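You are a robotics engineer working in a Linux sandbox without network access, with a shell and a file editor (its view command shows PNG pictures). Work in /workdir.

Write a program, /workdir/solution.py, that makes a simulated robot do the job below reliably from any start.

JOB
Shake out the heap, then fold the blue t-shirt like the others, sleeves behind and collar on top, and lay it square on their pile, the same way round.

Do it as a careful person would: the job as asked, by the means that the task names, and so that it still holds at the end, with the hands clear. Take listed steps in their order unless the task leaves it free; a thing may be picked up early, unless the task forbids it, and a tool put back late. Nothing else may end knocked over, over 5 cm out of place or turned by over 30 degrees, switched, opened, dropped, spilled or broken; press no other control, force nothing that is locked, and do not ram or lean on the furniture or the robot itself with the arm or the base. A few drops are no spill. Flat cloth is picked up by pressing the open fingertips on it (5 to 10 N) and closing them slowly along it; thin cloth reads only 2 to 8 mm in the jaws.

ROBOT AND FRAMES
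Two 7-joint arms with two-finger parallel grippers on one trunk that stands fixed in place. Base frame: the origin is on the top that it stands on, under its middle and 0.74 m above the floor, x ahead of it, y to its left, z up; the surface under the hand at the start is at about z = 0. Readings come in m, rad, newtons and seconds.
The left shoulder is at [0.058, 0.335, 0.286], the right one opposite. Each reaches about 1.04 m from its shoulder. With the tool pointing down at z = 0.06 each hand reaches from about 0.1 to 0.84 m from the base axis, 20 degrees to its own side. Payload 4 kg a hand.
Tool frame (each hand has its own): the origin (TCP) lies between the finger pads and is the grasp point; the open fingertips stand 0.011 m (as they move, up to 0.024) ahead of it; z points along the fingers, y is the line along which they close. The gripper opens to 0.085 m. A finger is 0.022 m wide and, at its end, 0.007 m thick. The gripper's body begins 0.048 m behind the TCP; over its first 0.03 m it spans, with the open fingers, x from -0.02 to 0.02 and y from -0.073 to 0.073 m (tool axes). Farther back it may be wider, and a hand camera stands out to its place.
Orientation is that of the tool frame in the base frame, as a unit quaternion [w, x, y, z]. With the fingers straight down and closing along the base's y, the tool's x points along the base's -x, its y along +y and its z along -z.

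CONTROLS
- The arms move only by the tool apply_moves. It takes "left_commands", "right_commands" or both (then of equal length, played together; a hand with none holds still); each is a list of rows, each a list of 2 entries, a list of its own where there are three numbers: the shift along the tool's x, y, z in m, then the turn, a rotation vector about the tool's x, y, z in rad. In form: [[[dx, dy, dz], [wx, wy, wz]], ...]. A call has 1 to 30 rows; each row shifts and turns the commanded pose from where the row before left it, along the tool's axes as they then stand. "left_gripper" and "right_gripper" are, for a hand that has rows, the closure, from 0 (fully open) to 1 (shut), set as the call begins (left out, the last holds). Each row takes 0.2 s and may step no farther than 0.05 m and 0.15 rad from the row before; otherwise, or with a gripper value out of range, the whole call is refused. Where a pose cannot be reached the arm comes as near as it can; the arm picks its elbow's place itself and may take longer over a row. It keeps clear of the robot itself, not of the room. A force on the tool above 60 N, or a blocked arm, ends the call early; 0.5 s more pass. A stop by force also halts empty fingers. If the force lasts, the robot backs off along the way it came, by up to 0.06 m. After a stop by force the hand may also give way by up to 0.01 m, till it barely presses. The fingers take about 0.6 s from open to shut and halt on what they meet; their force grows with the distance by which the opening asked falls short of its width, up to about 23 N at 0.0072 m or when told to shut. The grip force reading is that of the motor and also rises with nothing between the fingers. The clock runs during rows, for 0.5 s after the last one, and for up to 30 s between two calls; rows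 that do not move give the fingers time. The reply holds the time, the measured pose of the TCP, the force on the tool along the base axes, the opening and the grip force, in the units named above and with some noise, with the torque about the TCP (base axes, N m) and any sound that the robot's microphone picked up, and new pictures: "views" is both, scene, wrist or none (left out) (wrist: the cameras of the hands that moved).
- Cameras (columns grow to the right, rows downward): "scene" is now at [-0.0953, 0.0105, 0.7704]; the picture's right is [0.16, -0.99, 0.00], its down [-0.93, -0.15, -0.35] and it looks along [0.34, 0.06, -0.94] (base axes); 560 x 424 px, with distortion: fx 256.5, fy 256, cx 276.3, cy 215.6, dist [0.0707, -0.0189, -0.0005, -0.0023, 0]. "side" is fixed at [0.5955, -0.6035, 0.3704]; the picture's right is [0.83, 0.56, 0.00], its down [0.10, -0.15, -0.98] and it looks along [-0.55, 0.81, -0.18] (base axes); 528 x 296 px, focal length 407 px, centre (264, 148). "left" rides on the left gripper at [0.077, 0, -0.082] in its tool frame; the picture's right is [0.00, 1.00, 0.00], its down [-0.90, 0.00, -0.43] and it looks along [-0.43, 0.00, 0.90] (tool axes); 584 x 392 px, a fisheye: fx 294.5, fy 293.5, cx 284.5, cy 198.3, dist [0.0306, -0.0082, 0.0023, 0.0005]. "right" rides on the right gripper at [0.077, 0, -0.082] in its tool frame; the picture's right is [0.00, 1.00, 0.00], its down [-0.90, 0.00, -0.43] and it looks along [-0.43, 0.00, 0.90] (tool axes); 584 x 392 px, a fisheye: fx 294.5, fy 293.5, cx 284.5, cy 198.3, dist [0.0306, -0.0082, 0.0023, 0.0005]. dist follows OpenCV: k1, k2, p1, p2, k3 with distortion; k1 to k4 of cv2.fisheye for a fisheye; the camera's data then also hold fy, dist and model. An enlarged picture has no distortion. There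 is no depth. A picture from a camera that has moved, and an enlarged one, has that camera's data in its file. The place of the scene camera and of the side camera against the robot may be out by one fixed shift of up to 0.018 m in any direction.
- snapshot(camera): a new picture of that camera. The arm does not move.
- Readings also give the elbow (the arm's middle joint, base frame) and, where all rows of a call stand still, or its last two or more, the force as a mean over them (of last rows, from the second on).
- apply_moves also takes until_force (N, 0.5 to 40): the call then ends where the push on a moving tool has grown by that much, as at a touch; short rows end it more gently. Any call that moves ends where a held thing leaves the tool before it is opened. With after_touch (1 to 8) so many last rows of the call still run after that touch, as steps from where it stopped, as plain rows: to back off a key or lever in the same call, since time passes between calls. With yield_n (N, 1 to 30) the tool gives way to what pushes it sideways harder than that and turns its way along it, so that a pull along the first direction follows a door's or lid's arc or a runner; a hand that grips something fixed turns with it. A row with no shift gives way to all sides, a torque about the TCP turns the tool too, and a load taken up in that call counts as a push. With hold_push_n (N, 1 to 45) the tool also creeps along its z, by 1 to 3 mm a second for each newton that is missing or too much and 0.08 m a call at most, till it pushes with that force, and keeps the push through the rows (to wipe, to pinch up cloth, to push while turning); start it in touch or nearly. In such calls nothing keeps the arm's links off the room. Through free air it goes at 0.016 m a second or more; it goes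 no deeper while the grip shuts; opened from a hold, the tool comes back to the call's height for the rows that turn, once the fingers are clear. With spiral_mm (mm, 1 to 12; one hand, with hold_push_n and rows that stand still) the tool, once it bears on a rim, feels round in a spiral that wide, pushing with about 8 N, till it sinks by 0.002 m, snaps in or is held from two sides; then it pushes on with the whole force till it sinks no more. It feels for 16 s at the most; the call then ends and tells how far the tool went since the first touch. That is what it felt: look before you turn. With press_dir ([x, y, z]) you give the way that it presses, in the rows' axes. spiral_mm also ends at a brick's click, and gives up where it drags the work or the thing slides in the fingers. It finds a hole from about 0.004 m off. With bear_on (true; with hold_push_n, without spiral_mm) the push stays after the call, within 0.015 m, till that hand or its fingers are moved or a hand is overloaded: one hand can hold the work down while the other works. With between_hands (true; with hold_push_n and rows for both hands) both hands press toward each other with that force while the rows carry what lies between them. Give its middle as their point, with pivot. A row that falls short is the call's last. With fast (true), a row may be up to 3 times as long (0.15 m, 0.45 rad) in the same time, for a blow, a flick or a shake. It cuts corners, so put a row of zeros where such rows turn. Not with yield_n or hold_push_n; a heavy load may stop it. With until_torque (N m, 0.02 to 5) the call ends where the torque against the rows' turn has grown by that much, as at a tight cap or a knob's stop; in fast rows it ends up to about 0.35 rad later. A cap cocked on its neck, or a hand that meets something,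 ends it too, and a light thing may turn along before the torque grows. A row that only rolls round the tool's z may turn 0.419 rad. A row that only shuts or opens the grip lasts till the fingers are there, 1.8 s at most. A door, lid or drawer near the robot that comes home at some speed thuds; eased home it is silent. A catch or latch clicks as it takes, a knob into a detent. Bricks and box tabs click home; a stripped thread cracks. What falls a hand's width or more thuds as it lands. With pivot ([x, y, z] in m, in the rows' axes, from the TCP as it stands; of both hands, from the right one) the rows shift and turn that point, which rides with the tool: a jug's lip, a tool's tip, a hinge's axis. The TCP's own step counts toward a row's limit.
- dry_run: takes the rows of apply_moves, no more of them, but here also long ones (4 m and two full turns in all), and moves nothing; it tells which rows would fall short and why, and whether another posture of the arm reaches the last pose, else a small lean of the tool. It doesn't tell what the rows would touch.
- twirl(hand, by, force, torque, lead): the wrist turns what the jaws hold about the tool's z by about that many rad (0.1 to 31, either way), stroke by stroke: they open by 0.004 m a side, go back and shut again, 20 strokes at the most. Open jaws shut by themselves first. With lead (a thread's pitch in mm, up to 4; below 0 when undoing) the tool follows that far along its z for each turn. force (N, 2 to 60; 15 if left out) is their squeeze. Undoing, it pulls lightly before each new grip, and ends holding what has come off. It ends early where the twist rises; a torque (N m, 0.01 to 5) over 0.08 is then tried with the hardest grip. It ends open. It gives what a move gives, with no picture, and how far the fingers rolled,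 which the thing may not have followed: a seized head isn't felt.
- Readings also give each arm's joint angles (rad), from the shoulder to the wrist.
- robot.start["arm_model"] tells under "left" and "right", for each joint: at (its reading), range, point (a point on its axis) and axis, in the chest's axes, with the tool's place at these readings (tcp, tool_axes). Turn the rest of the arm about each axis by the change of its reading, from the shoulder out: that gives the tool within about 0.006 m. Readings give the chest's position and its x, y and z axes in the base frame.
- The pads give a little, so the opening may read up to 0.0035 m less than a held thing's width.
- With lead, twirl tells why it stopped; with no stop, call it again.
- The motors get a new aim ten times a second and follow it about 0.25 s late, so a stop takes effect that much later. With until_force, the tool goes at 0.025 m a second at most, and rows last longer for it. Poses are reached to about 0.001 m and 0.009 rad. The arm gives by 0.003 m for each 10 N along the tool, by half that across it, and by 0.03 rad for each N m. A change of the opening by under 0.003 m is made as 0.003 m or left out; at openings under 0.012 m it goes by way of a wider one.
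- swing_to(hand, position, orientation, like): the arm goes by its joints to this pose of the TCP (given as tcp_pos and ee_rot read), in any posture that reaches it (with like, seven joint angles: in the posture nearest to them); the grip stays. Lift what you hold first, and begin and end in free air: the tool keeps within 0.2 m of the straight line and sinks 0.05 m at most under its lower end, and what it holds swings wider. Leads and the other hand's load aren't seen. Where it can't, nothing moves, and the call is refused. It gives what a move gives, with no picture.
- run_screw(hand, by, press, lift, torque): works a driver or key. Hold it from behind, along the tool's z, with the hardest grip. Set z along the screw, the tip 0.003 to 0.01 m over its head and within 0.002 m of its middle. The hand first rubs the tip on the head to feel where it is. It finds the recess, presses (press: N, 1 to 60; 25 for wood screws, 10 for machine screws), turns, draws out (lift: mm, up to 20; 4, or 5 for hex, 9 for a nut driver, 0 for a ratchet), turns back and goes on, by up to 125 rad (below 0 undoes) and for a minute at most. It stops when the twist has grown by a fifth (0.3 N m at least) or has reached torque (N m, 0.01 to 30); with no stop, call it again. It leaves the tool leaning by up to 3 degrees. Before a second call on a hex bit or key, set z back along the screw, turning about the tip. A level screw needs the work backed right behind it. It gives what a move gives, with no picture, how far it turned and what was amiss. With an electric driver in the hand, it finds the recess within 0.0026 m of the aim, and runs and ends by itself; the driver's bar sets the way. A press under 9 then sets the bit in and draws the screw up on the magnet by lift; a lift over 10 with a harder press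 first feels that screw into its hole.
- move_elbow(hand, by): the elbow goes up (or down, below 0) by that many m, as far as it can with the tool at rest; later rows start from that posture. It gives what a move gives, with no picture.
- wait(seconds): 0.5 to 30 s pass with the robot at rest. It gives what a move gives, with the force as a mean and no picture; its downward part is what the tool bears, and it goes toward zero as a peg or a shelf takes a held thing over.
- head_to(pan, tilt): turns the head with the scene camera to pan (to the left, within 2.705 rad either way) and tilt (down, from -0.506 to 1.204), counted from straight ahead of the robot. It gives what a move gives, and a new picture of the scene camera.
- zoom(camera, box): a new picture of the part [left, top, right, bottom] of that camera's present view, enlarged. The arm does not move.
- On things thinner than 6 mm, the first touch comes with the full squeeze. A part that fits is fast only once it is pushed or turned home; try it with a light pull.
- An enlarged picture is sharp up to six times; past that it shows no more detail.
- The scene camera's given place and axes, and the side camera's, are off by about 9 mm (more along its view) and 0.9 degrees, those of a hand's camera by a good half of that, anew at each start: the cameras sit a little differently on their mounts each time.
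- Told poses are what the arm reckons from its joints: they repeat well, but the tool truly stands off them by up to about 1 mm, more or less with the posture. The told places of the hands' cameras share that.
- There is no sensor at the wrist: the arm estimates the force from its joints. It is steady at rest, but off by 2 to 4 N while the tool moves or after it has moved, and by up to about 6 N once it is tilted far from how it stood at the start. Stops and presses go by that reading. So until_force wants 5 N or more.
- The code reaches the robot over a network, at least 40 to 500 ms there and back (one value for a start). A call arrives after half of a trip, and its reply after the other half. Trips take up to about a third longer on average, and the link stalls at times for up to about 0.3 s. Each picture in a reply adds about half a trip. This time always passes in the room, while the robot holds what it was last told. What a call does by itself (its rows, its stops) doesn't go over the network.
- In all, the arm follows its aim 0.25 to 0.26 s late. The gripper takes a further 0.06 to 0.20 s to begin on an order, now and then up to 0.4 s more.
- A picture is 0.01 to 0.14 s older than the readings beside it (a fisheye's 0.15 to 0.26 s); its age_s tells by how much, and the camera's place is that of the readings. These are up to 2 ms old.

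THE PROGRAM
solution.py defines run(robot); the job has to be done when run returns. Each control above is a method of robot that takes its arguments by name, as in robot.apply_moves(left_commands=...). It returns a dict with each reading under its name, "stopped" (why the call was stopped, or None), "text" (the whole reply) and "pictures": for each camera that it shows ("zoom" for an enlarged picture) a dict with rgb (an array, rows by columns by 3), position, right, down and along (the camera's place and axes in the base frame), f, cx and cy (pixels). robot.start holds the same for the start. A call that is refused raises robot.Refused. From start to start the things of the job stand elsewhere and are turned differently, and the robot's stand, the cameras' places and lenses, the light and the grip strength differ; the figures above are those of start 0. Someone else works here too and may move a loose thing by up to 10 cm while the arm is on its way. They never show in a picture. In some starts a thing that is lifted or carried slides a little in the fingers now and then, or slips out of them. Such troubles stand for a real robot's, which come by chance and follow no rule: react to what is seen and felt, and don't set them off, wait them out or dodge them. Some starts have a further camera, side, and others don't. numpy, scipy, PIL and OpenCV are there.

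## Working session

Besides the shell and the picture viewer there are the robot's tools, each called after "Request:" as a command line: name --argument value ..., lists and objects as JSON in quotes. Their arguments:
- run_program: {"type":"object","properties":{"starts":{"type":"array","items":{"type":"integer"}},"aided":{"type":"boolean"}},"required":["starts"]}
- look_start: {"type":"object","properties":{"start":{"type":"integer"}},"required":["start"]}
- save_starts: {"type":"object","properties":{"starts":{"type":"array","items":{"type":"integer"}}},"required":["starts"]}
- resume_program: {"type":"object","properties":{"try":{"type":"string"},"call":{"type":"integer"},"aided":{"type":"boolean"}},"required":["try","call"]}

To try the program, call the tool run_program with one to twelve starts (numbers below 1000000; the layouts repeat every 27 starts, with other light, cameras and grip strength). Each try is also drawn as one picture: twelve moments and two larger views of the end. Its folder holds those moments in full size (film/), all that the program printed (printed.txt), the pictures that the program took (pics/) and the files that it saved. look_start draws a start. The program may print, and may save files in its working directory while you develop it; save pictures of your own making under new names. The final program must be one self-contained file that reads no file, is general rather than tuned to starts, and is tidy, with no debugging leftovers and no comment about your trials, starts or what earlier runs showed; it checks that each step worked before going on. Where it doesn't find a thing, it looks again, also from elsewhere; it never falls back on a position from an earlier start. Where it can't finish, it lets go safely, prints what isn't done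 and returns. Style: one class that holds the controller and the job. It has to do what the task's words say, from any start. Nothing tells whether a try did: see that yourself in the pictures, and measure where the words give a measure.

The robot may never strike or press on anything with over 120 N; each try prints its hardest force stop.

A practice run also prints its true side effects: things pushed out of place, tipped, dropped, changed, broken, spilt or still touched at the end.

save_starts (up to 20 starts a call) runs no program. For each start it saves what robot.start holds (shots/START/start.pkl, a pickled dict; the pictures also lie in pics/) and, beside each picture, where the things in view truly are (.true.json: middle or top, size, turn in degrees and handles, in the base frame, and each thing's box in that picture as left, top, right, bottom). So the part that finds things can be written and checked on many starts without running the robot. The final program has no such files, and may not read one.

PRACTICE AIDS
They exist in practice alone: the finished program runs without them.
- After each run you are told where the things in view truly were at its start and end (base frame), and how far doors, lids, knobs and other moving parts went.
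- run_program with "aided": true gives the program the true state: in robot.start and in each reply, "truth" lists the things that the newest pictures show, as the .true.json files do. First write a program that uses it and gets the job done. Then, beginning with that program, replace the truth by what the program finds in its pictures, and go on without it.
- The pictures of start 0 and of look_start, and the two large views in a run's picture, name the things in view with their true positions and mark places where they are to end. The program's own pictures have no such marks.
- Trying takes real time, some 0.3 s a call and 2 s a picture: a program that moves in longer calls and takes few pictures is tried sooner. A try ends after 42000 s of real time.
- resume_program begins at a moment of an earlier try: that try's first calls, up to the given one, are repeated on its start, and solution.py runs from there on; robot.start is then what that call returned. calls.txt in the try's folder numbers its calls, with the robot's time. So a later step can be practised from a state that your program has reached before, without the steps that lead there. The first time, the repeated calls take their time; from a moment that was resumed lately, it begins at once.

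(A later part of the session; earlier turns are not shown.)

View /tmp/a.png

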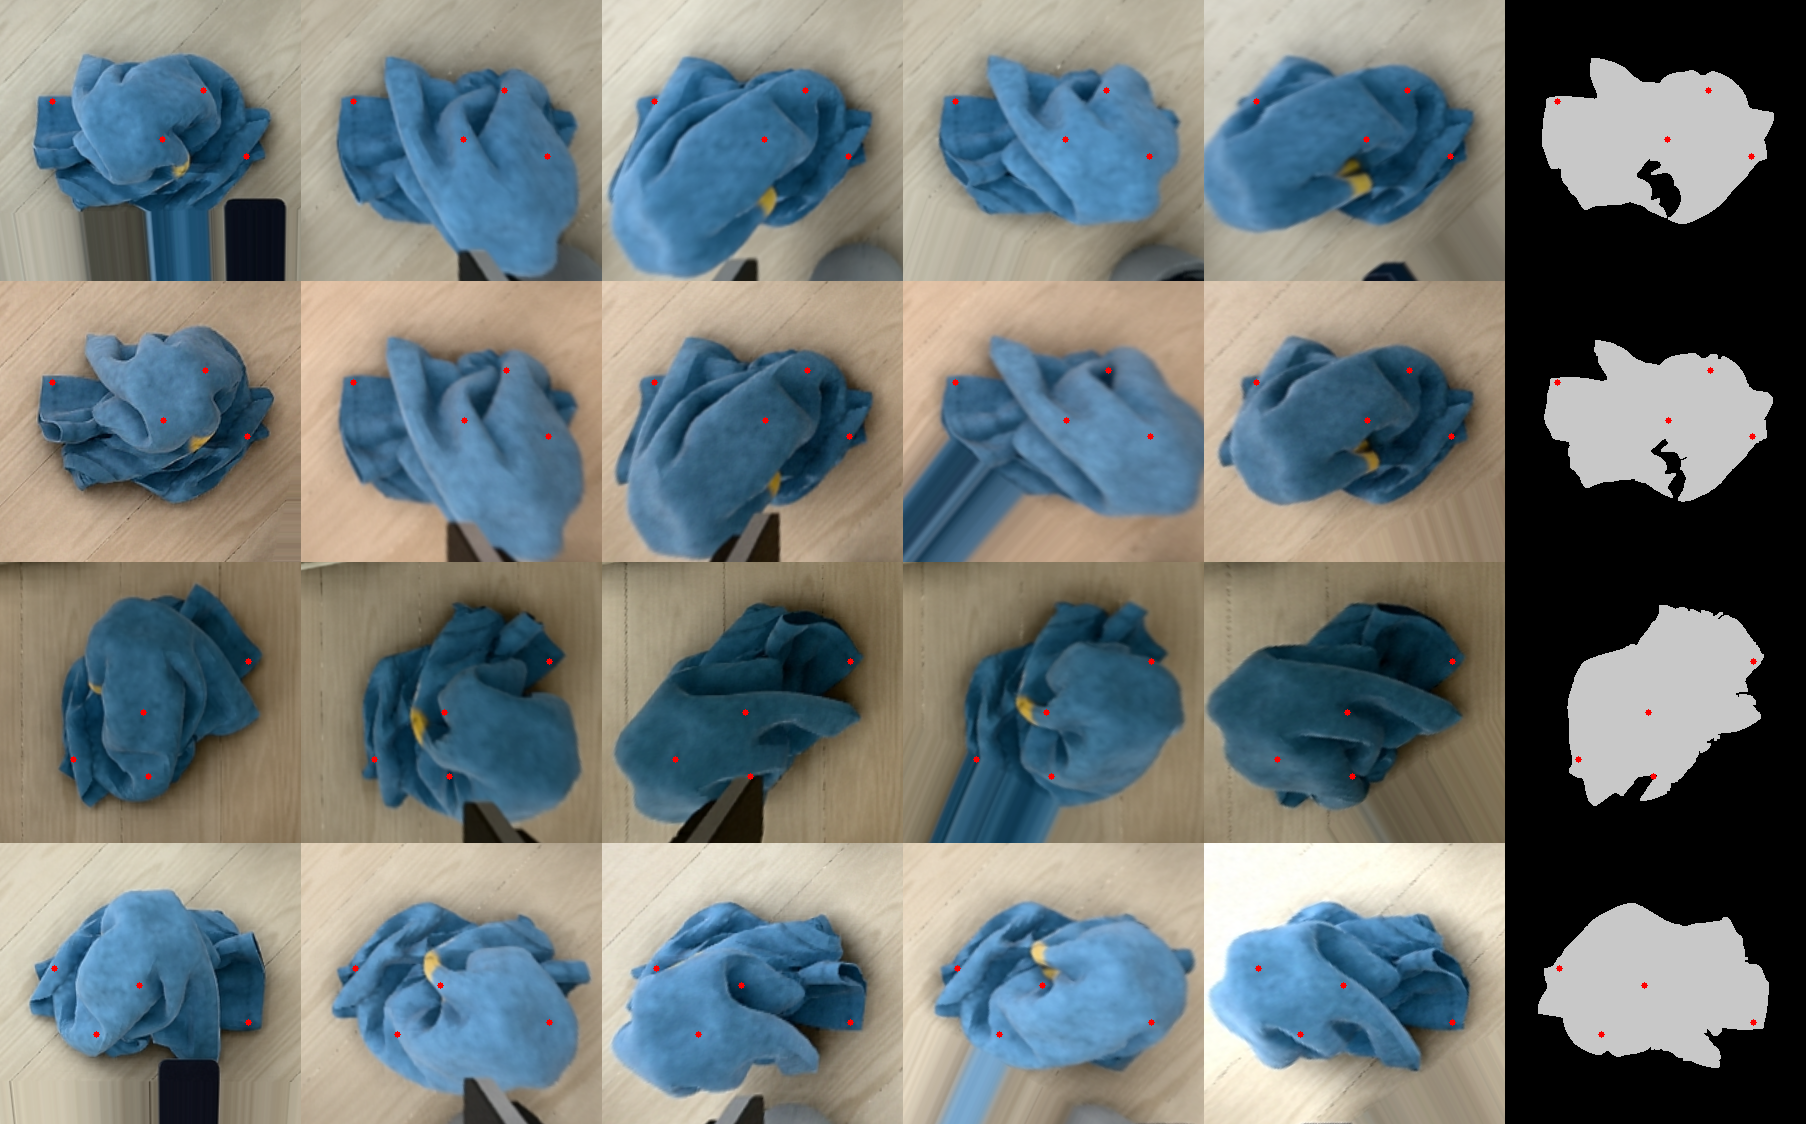

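```bash
cd /workdir/runs; python3 -c "
import cv2,numpy as np,glob
rows=[]
for st in (1,4):
  for h in ('left','right'):
    N=sorted(glob.glob(f'005_start{st}/pics/*{h}.png'))
    print([n[-13:] for n in N])
    ims=[cv2.imread(n)[60:392,100:480] for n in (N[1],N[2],N[4],N[5])]
    rows.append(np.vstack(ims))
cv2.imwrite('/tmp/a.png',cv2.resize(np.hstack(rows),None,fx=1.1,fy=1.1))
"
```

```text
['/000_left.png', '/007_left.png', '/009_left.png', '/011_left.png', '/012_left.png', '/015_left.png', '/016_left.png']
['000_right.png', '007_right.png', '009_right.png', '011_right.png', '012_right.png', '015_right.png', '016_right.png']
['/000_left.png', '/007_left.png', '/010_left.png', '/012_left.png', '/013_left.png', '/016_left.png', '/017_left.png']
['000_right.png', '007_right.png', '010_right.png', '012_right.png', '013_right.png', '016_right.png', '017_right.png']
```

View /tmp/a.png

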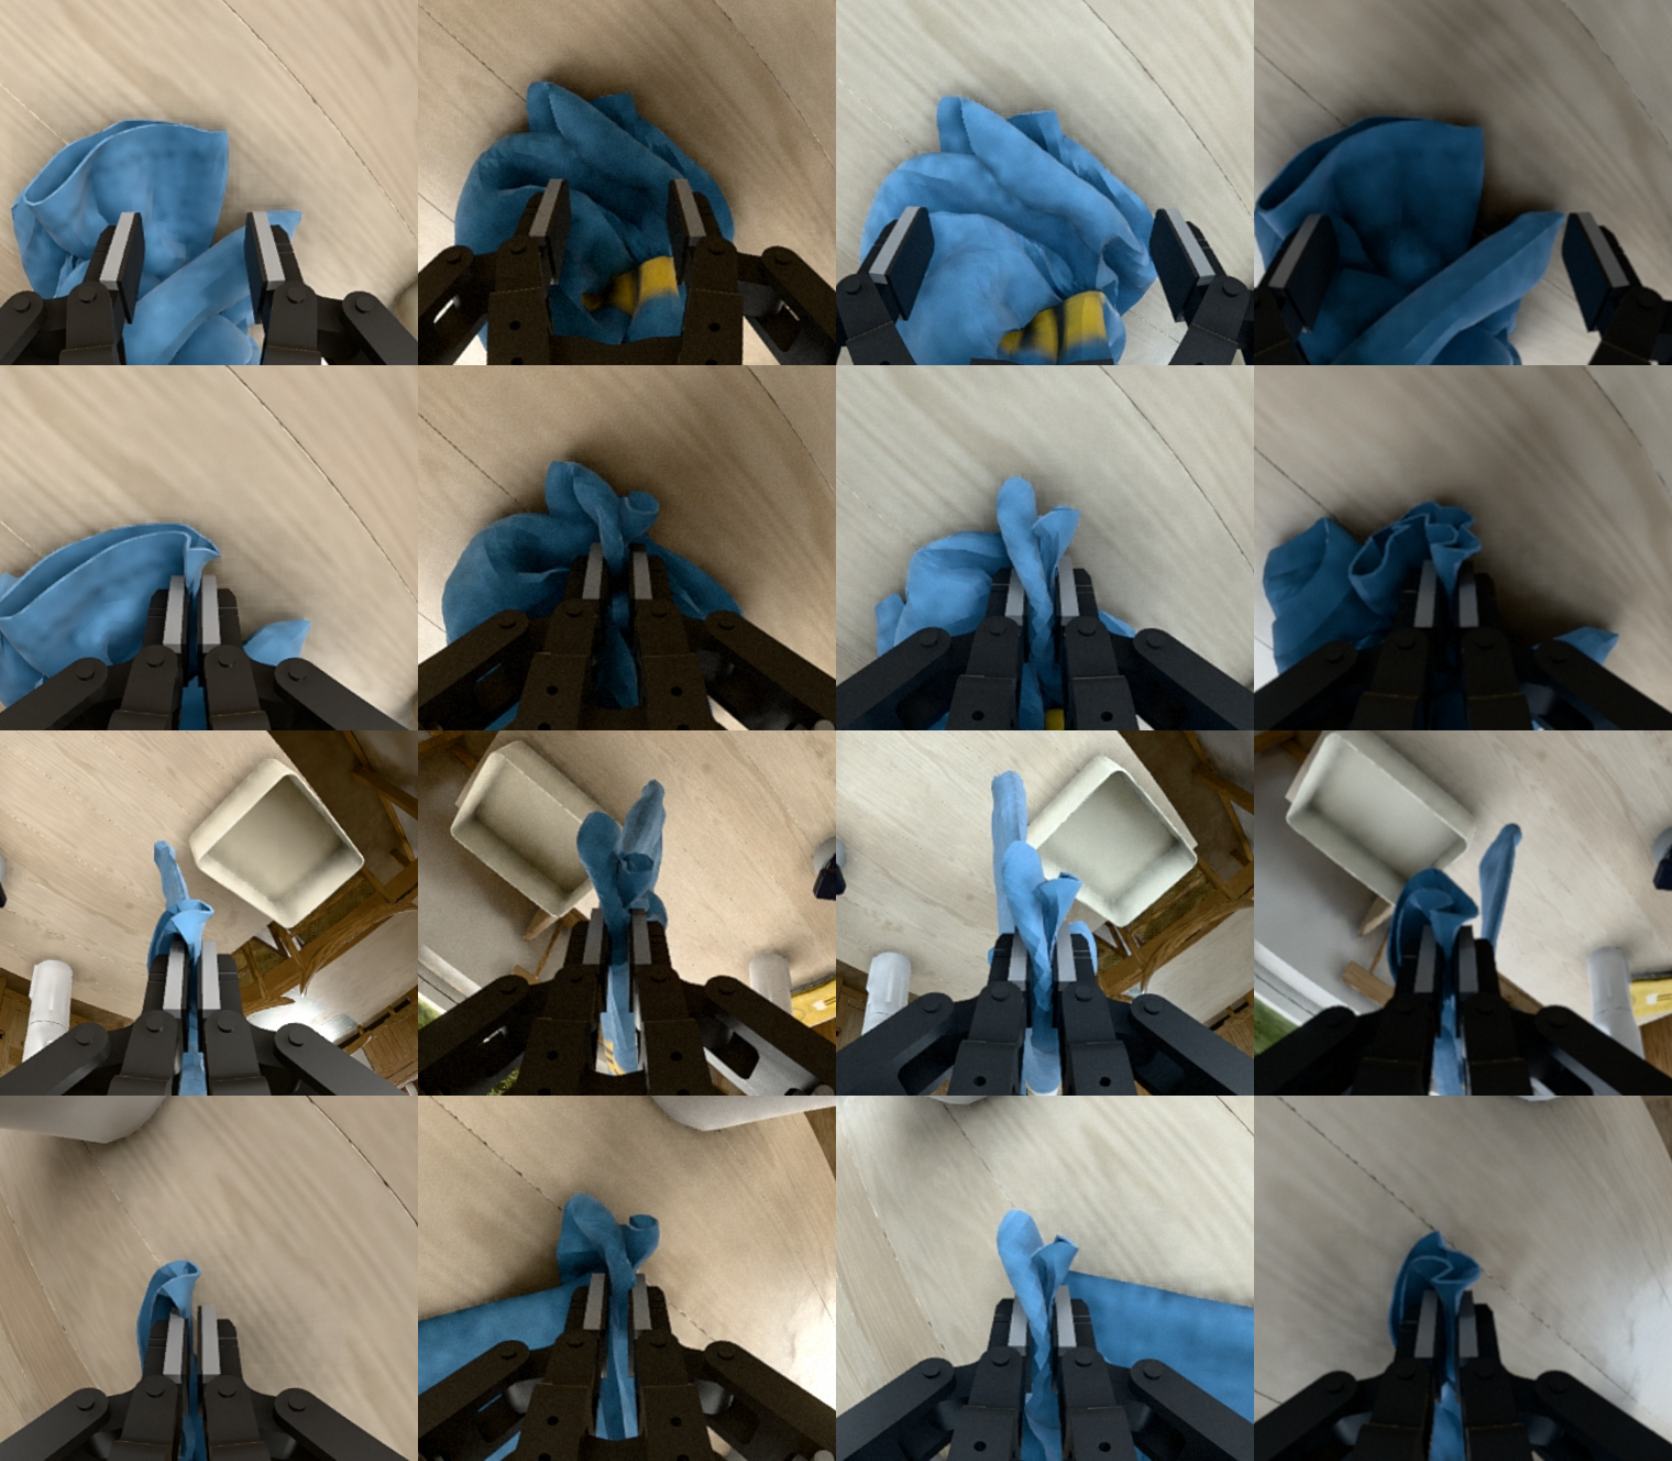

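```bash
cd /workdir/dev; grep -h REFUSED /workdir/runs/007*/log.txt | cut -c1-200; grep -A2 -E "apply_moves\[1\] move<slide" /workdir/runs/007_start27/log.txt | cut -c1-170 | head; head -40 /workdir/runs/007_start27/log.txt | cut -c1-150; cat mock0.py mock1.py; cat t_pile.py
```

```text
27 apply_moves[1] move<slide<trial<run clock 73.0 real 8/197 
     l [0.5992, 0.1261, 0.0852] F [-1.1, 0.8, 0.7] gap 0.004 39.7 [0.08, 0.92, -0.56, 1.29, 0.51, 1.07, 0.13]
B {'name': 'washing basin', 'centre': [0.518, 0.052, 0.043], 'size': [0.295, 0.225, 0.085], 'yaw': -48.0, 'tilt': 0, 'foot_top_z': [0.0, 0.085]}
--
54 apply_moves[1] move<slide<trial<run clock 160.5 real 5/466 
     l [0.2201, 0.6011, 0.086] F [0.7, -0.1, -0.2] gap 0.004 39.7 [-1.04, 0.4, 0.01, 2.24, -0.02, 0.49, 1.85]
B {'name': 'washing basin', 'centre': [0.142, 0.523, 0.043], 'size': [0.295, 0.225, 0.085], 'yaw': -45.0, 'tilt': 0, 'foot_top_z': [0.0, 0.085]}
1 swing_to[] swing<trial<run<<module> clock 4.2 real 8/8 
     l [0.1698, 0.5793, 0.3042] F [-1.1, -0.1, -0.5] gap 0.0853 0.1 [-1.01, -0.07, 0.14, 1.94, 0.01, 1.27, -2.61]
     T ([[0.204, 0.051, 0.002], [0.155, 0.092, 0.002], [0.193, 0.202, 0.001], [0.138, 0.008, 0.001]], [0.102, 0.179, 0.002], 0.2, 0.116)
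2 swing_to[] swing<trial<run<<module> clock 10.2 real 12/20 
     r [0.17, -0.5803, 0.3037] F [0.4, -1.4, -2.6] gap 0.0853 0.1 [-1.05, -0.07, 0.1, 1.94, 0.01, 1.27, 2.29]
3 head_to[] trial<run<<module><_run_code clock 11.9 real 6/26 
4 snapshot[] picture<trial<run<<module> clock None real 2/28 
5 zoom[] enlarged<trial<run<<module> clock None real 2/30 
heap [0.14609797 0.09272879]
view cost 8.141820363529146
6 swing_to[] swing<trial<run<<module> clock 19.6 real 17/47 
     l [0.17, 0.5802, 0.3036] F [-1.5, 0.2, -0.5] gap 0.0853 0.0 [-1.02, -0.06, 0.13, 1.94, 0.01, 1.28, -0.55]
7 swing_to[] swing<trial<run<<module> clock 30.3 real 29/76 
     r [0.1702, -0.5804, 0.3037] F [-0.3, -1.4, -1.5] gap 0.0853 0.0 [-1.11, -0.05, 0.03, 1.92, 0.02, 1.29, -1.1]
8 apply_moves[20] move<follow<trial<run clock 35.2 real 13/89 
     l [0.2066, 0.2421, 0.2339] F [-1.2, -0.4, -0.5] gap 0.0853 0.1 [-0.37, -0.3, -0.63, 2.3, -0.2, 1.12, -0.14]
     r [0.2074, -0.0574, 0.2351] F [0.0, -1.2, 0.0] gap 0.0853 0.1 [-1.02, -0.34, -1.72, 1.99, -0.39, 1.14, -0.53]
9 wait[] trial<run<<module><_run_code clock 36.4 real 3/92 
10 snapshot[] picture<trial<run<<module> clock None real 3/95 
11 snapshot[] picture<trial<run<<module> clock None real 3/98 
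12 apply_moves[20] move<follow<trial<run clock 41.8 real 12/110 
     l [0.2662, 0.2668, 0.3138] F [-1.2, -0.9, -0.7] gap 0.0853 0.1 [-1.44, -0.53, -0.83, 2.03, -0.51, 1.59, -2.1]
     r [0.2685, -0.0879, 0.3108] F [-0.5, -0.1, -0.6] gap 0.0853 0.0 [-1.42, -0.56, -1.15, 2.01, -0.9, 1.7, -2.19]
13 wait[] trial<run<<module><_run_code clock 43.1 real 3/113 
14 snapshot[] picture<trial<run<<module> clock None real 3/116 
15 snapshot[] picture<trial<run<<module> clock None real 3/118 
16 apply_moves[12] move<follow<trial<run clock 47.0 real 8/126 
     l [0.1677, 0.5813, 0.3032] F [-0.8, -1.0, -0.5] gap 0.0853 0.1 [-1.8, -0.02, -0.53, 1.9, -0.09, 1.31, -2.39]
     r [0.1685, -0.5834, 0.3058] F [1.0, 0.4, -2.1] gap 0.0853 0.1 [-1.75, 0.03, -0.53, 1.84, -0.04, 1.37, -2.39]
17 head_to[] trial<run<<module><_run_code clock 49.6 real 7/133 
18 snapshot[] picture<trial<run<<module> clock None real 2/135 
pile namespace(centre=array([-0.1517729 ,  0.42538044]), angle=np.float64(0.2530727415391776), half=array([0.105  , 0.09075]), height=0.035)
PT []
19 zoom[] enlarged<trial<run<<module> clock None real 2/137 
20 head_to[] trial<run<<module><_run_code clock 53.1 real 7/143 
basin plan ('left',) 0.0 [(array([0.519, 0.055]), np.float64(-0.84)), (array([0.547, 0.125]), np.float64(-0.79)), (array([0.144, 0.528]), np.float64(-
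21 swing_to[] swing<slide<trial<run clock 63.9 real 23/168 
     l [0.17, 0.5798, 0.304] F [-0.3, -0.7, -0.2] gap 0.0853 0.2 [-1.18, -0.06, -0.02, 1.93, -0.0, 1.27, 0.49]
22 dry_run[15] dry<slide<trial<run clock None real 1/170 
     | every row is in reach
import pickle, json, sys, os, numpy as np
from kin import *
class Refused(Exception): pass
class Mock:
    Refused=Refused
    def __init__(s,st):
        s.start=pickle.load(open(f'/workdir/shots/{st%27}/start.pkl','rb'))
        s.start['truth']=json.load(open(f'/workdir/shots/{st%27}/pics/000_scene.true.json'))['things']
        s.arm={h:Arm(s.start,h) for h in ('left','right')}; s.q={h:np.array(s.start[h+'_joint angles']) for h in s.arm}; s.t=0; s.hook=None
    def rep(s,txt=''):
        o=dict(clock=round(s.t,1),stopped=None,text='clock\n'+txt if txt else 'clock',pictures={})
        for h in s.arm:
            p,R,P,A=s.arm[h].fk(s.q[h]); x=Rot.from_matrix(R).as_quat()
            o.update({h+'_tcp_pos':p.round(4).tolist(),h+'_ee_rot':x[[3,0,1,2]].tolist(),h+'_force':0,h+'_finger_gap':0,h+'_finger_force':0,h+'_joint angles':s.q[h].round(2).tolist()})
        if s.hook: s.hook(s,o)
        return o
    def apply_moves(s,**kw):
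        txt=''
        for h in s.arm:
            rows=kw.get(h+'_commands')
            if rows is None: continue
            assert 1<=len(rows)<=30; n=len(rows); k=3 if kw.get('fast') else 1
            p,R,_,_=s.arm[h].fk(s.q[h])
            for i,(d,w) in enumerate(rows):
                assert np.linalg.norm(d)<=0.05*k and np.linalg.norm(w)<=0.15*k
                p=p+R@d; R=R@Rot.from_rotvec(w).as_matrix()
                s.q[h],e1,e2=s.arm[h].ik(p,R,s.q[h])
                if e1>0.002 or e2>0.01: txt+=f'SHORT {h} row {i} {e1:.3f} {e2:.3f} {s.q[h].round(2)}\n'
        s.t+=0.2*n+0.8
        return s.rep(txt)
    def swing_to(s,hand,position,orientation,like=None):
        s.q[hand],e1,e2=s.arm[hand].ik(np.array(position),Rot.from_quat(np.array(orientation)[[1,2,3,0]]).as_matrix(),like); s.t+=3
        return s.rep('SHORT swing' if e1>0.002 or e2>0.01 else '')
    def head_to(s,**k): s.t+=2; return s.rep()
    def wait(s,seconds): s.t+=seconds; return s.rep()
    def zoom(s,**k): return dict(text='clock')
    snapshot=zoom
if __name__=='__main__':
    ns={}; exec(open('/workdir/solution.py').read(),ns)
    for st in sys.argv[1:]:
        os.environ['ST']=st; m=Mock(int(st))
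        def hook(s,o):
            if s.t>22:
                a,b=(0.65,0.22) if st in('19','73') else (0.25,0.68)
                o['truth']=[dict(name='shirt',own_corners=[[b,0.03,0],[b,-0.27,0],[a,0.1,0],[a,-0.34,0]],neck=[a,-0.12,0],lies_open=1,top_z=0)]
        m.hook=hook
        ns['run'](m)
import pickle, json, sys, os, glob, numpy as np, cv2
from mock0 import *
class M(Mock):
    def __init__(s,st): super().__init__(st); s.st=st%27; s.pan=0
    def head_to(s,pan,tilt): s.pan=pan; return s.rep()
    def dry_run(s,**k): return dict(text='dry')
    def snapshot(s,camera,box=None):
        b=f'/workdir/runs/004_start{s.st}/pics/'+('000_'+camera if camera!='scene' else '001_scene' if s.pan>1 else '002_scene')
        p={k:np.array(v) if isinstance(v,list) else v for k,v in json.load(open(b+'.json')).items()}; p['rgb']=cv2.imread(b+'.png')[:,:,::-1].copy()
        return dict(text='clock',pictures={camera:p,'zoom':p})
    zoom=snapshot
if __name__=='__main__':
    ns={}; exec(compile(open('/workdir/solution.py').read(),'/workdir/solution.py','exec'),ns)
    for st in sys.argv[1:]:
        os.environ['ST']=st; os.environ['LOG']='/tmp/mock%s.txt'%st; ns['run'](M(int(st)))
from load import *
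from kin import Arm
piles={0:(-0.156,0.427,14),2:(-0.12,0.454,40),3:(-0.17,0.233,60),5:(-0.187,0.243,29),6:(-0.262,0.166,42),7:(-0.113,0.171,22),9:(-0.131,0.165,80),13:(-0.251,0.255,25),16:(-0.189,0.276,52),19:(-0.229,0.112,113),24:(-0.096,0.179,24),25:(-0.171,0.402,73),100:(-0.2,0.33,10),101:(-0.2,0.33,100)}
def simulate(f,plan):
    worst=0
    for h,a in plan.arms.items():
        A=Arm(f.state,h); q,_,_=A.ik(a.tcp[0],a.axes[0],a.joints[0]); Q=[]
        for i in range(1,len(a.tcp)):
            R0,R1=Rotation.from_matrix(a.axes[i-1]),Rotation.from_matrix(a.axes[i])
            for s in np.linspace(0,1,6)[1:]:
                q,e1,e2=A.ik(a.tcp[i-1]+s*(a.tcp[i]-a.tcp[i-1]),(R0*Rotation.from_rotvec(s*(R0.inv()*R1).as_rotvec())).as_matrix(),q); worst=max(worst,e1,e2*0.2); Q.append(q)
    return round(worst,3),np.abs(Q).max(0).round(1)
if __name__=='__main__':
  for st,(x,y,a) in piles.items():
    f=folder(st); f.pile=box((x,y),np.radians(a),(0.106,0.09),0.035)
    for pa in (0,2.5):
        packet=box((0.38,-0.05),pa,(0.107,0.09)); t0=time.time()
        ch=f.pile_routes(packet); ps=f.plans(ch,[],back=False); b=ps[0]; arm=b.arms[b.hands[0]]
        i=b.keys[-3]
        print(st,'%.1fs'%(time.time()-t0),[round(float(p.cost)) for p in ps[:4]],b.hands,'j1 end %.2f'%arm.joints[i,0],'lean',turned(-arm.axes[i,:2,2],-f.pile.angle-np.pi).round(2),'dyaw %.2f'%wrap(2*(b.yaw[b.hands[0]][-3]-f.pile.angle-np.pi/2)),*simulate(f,b))
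```

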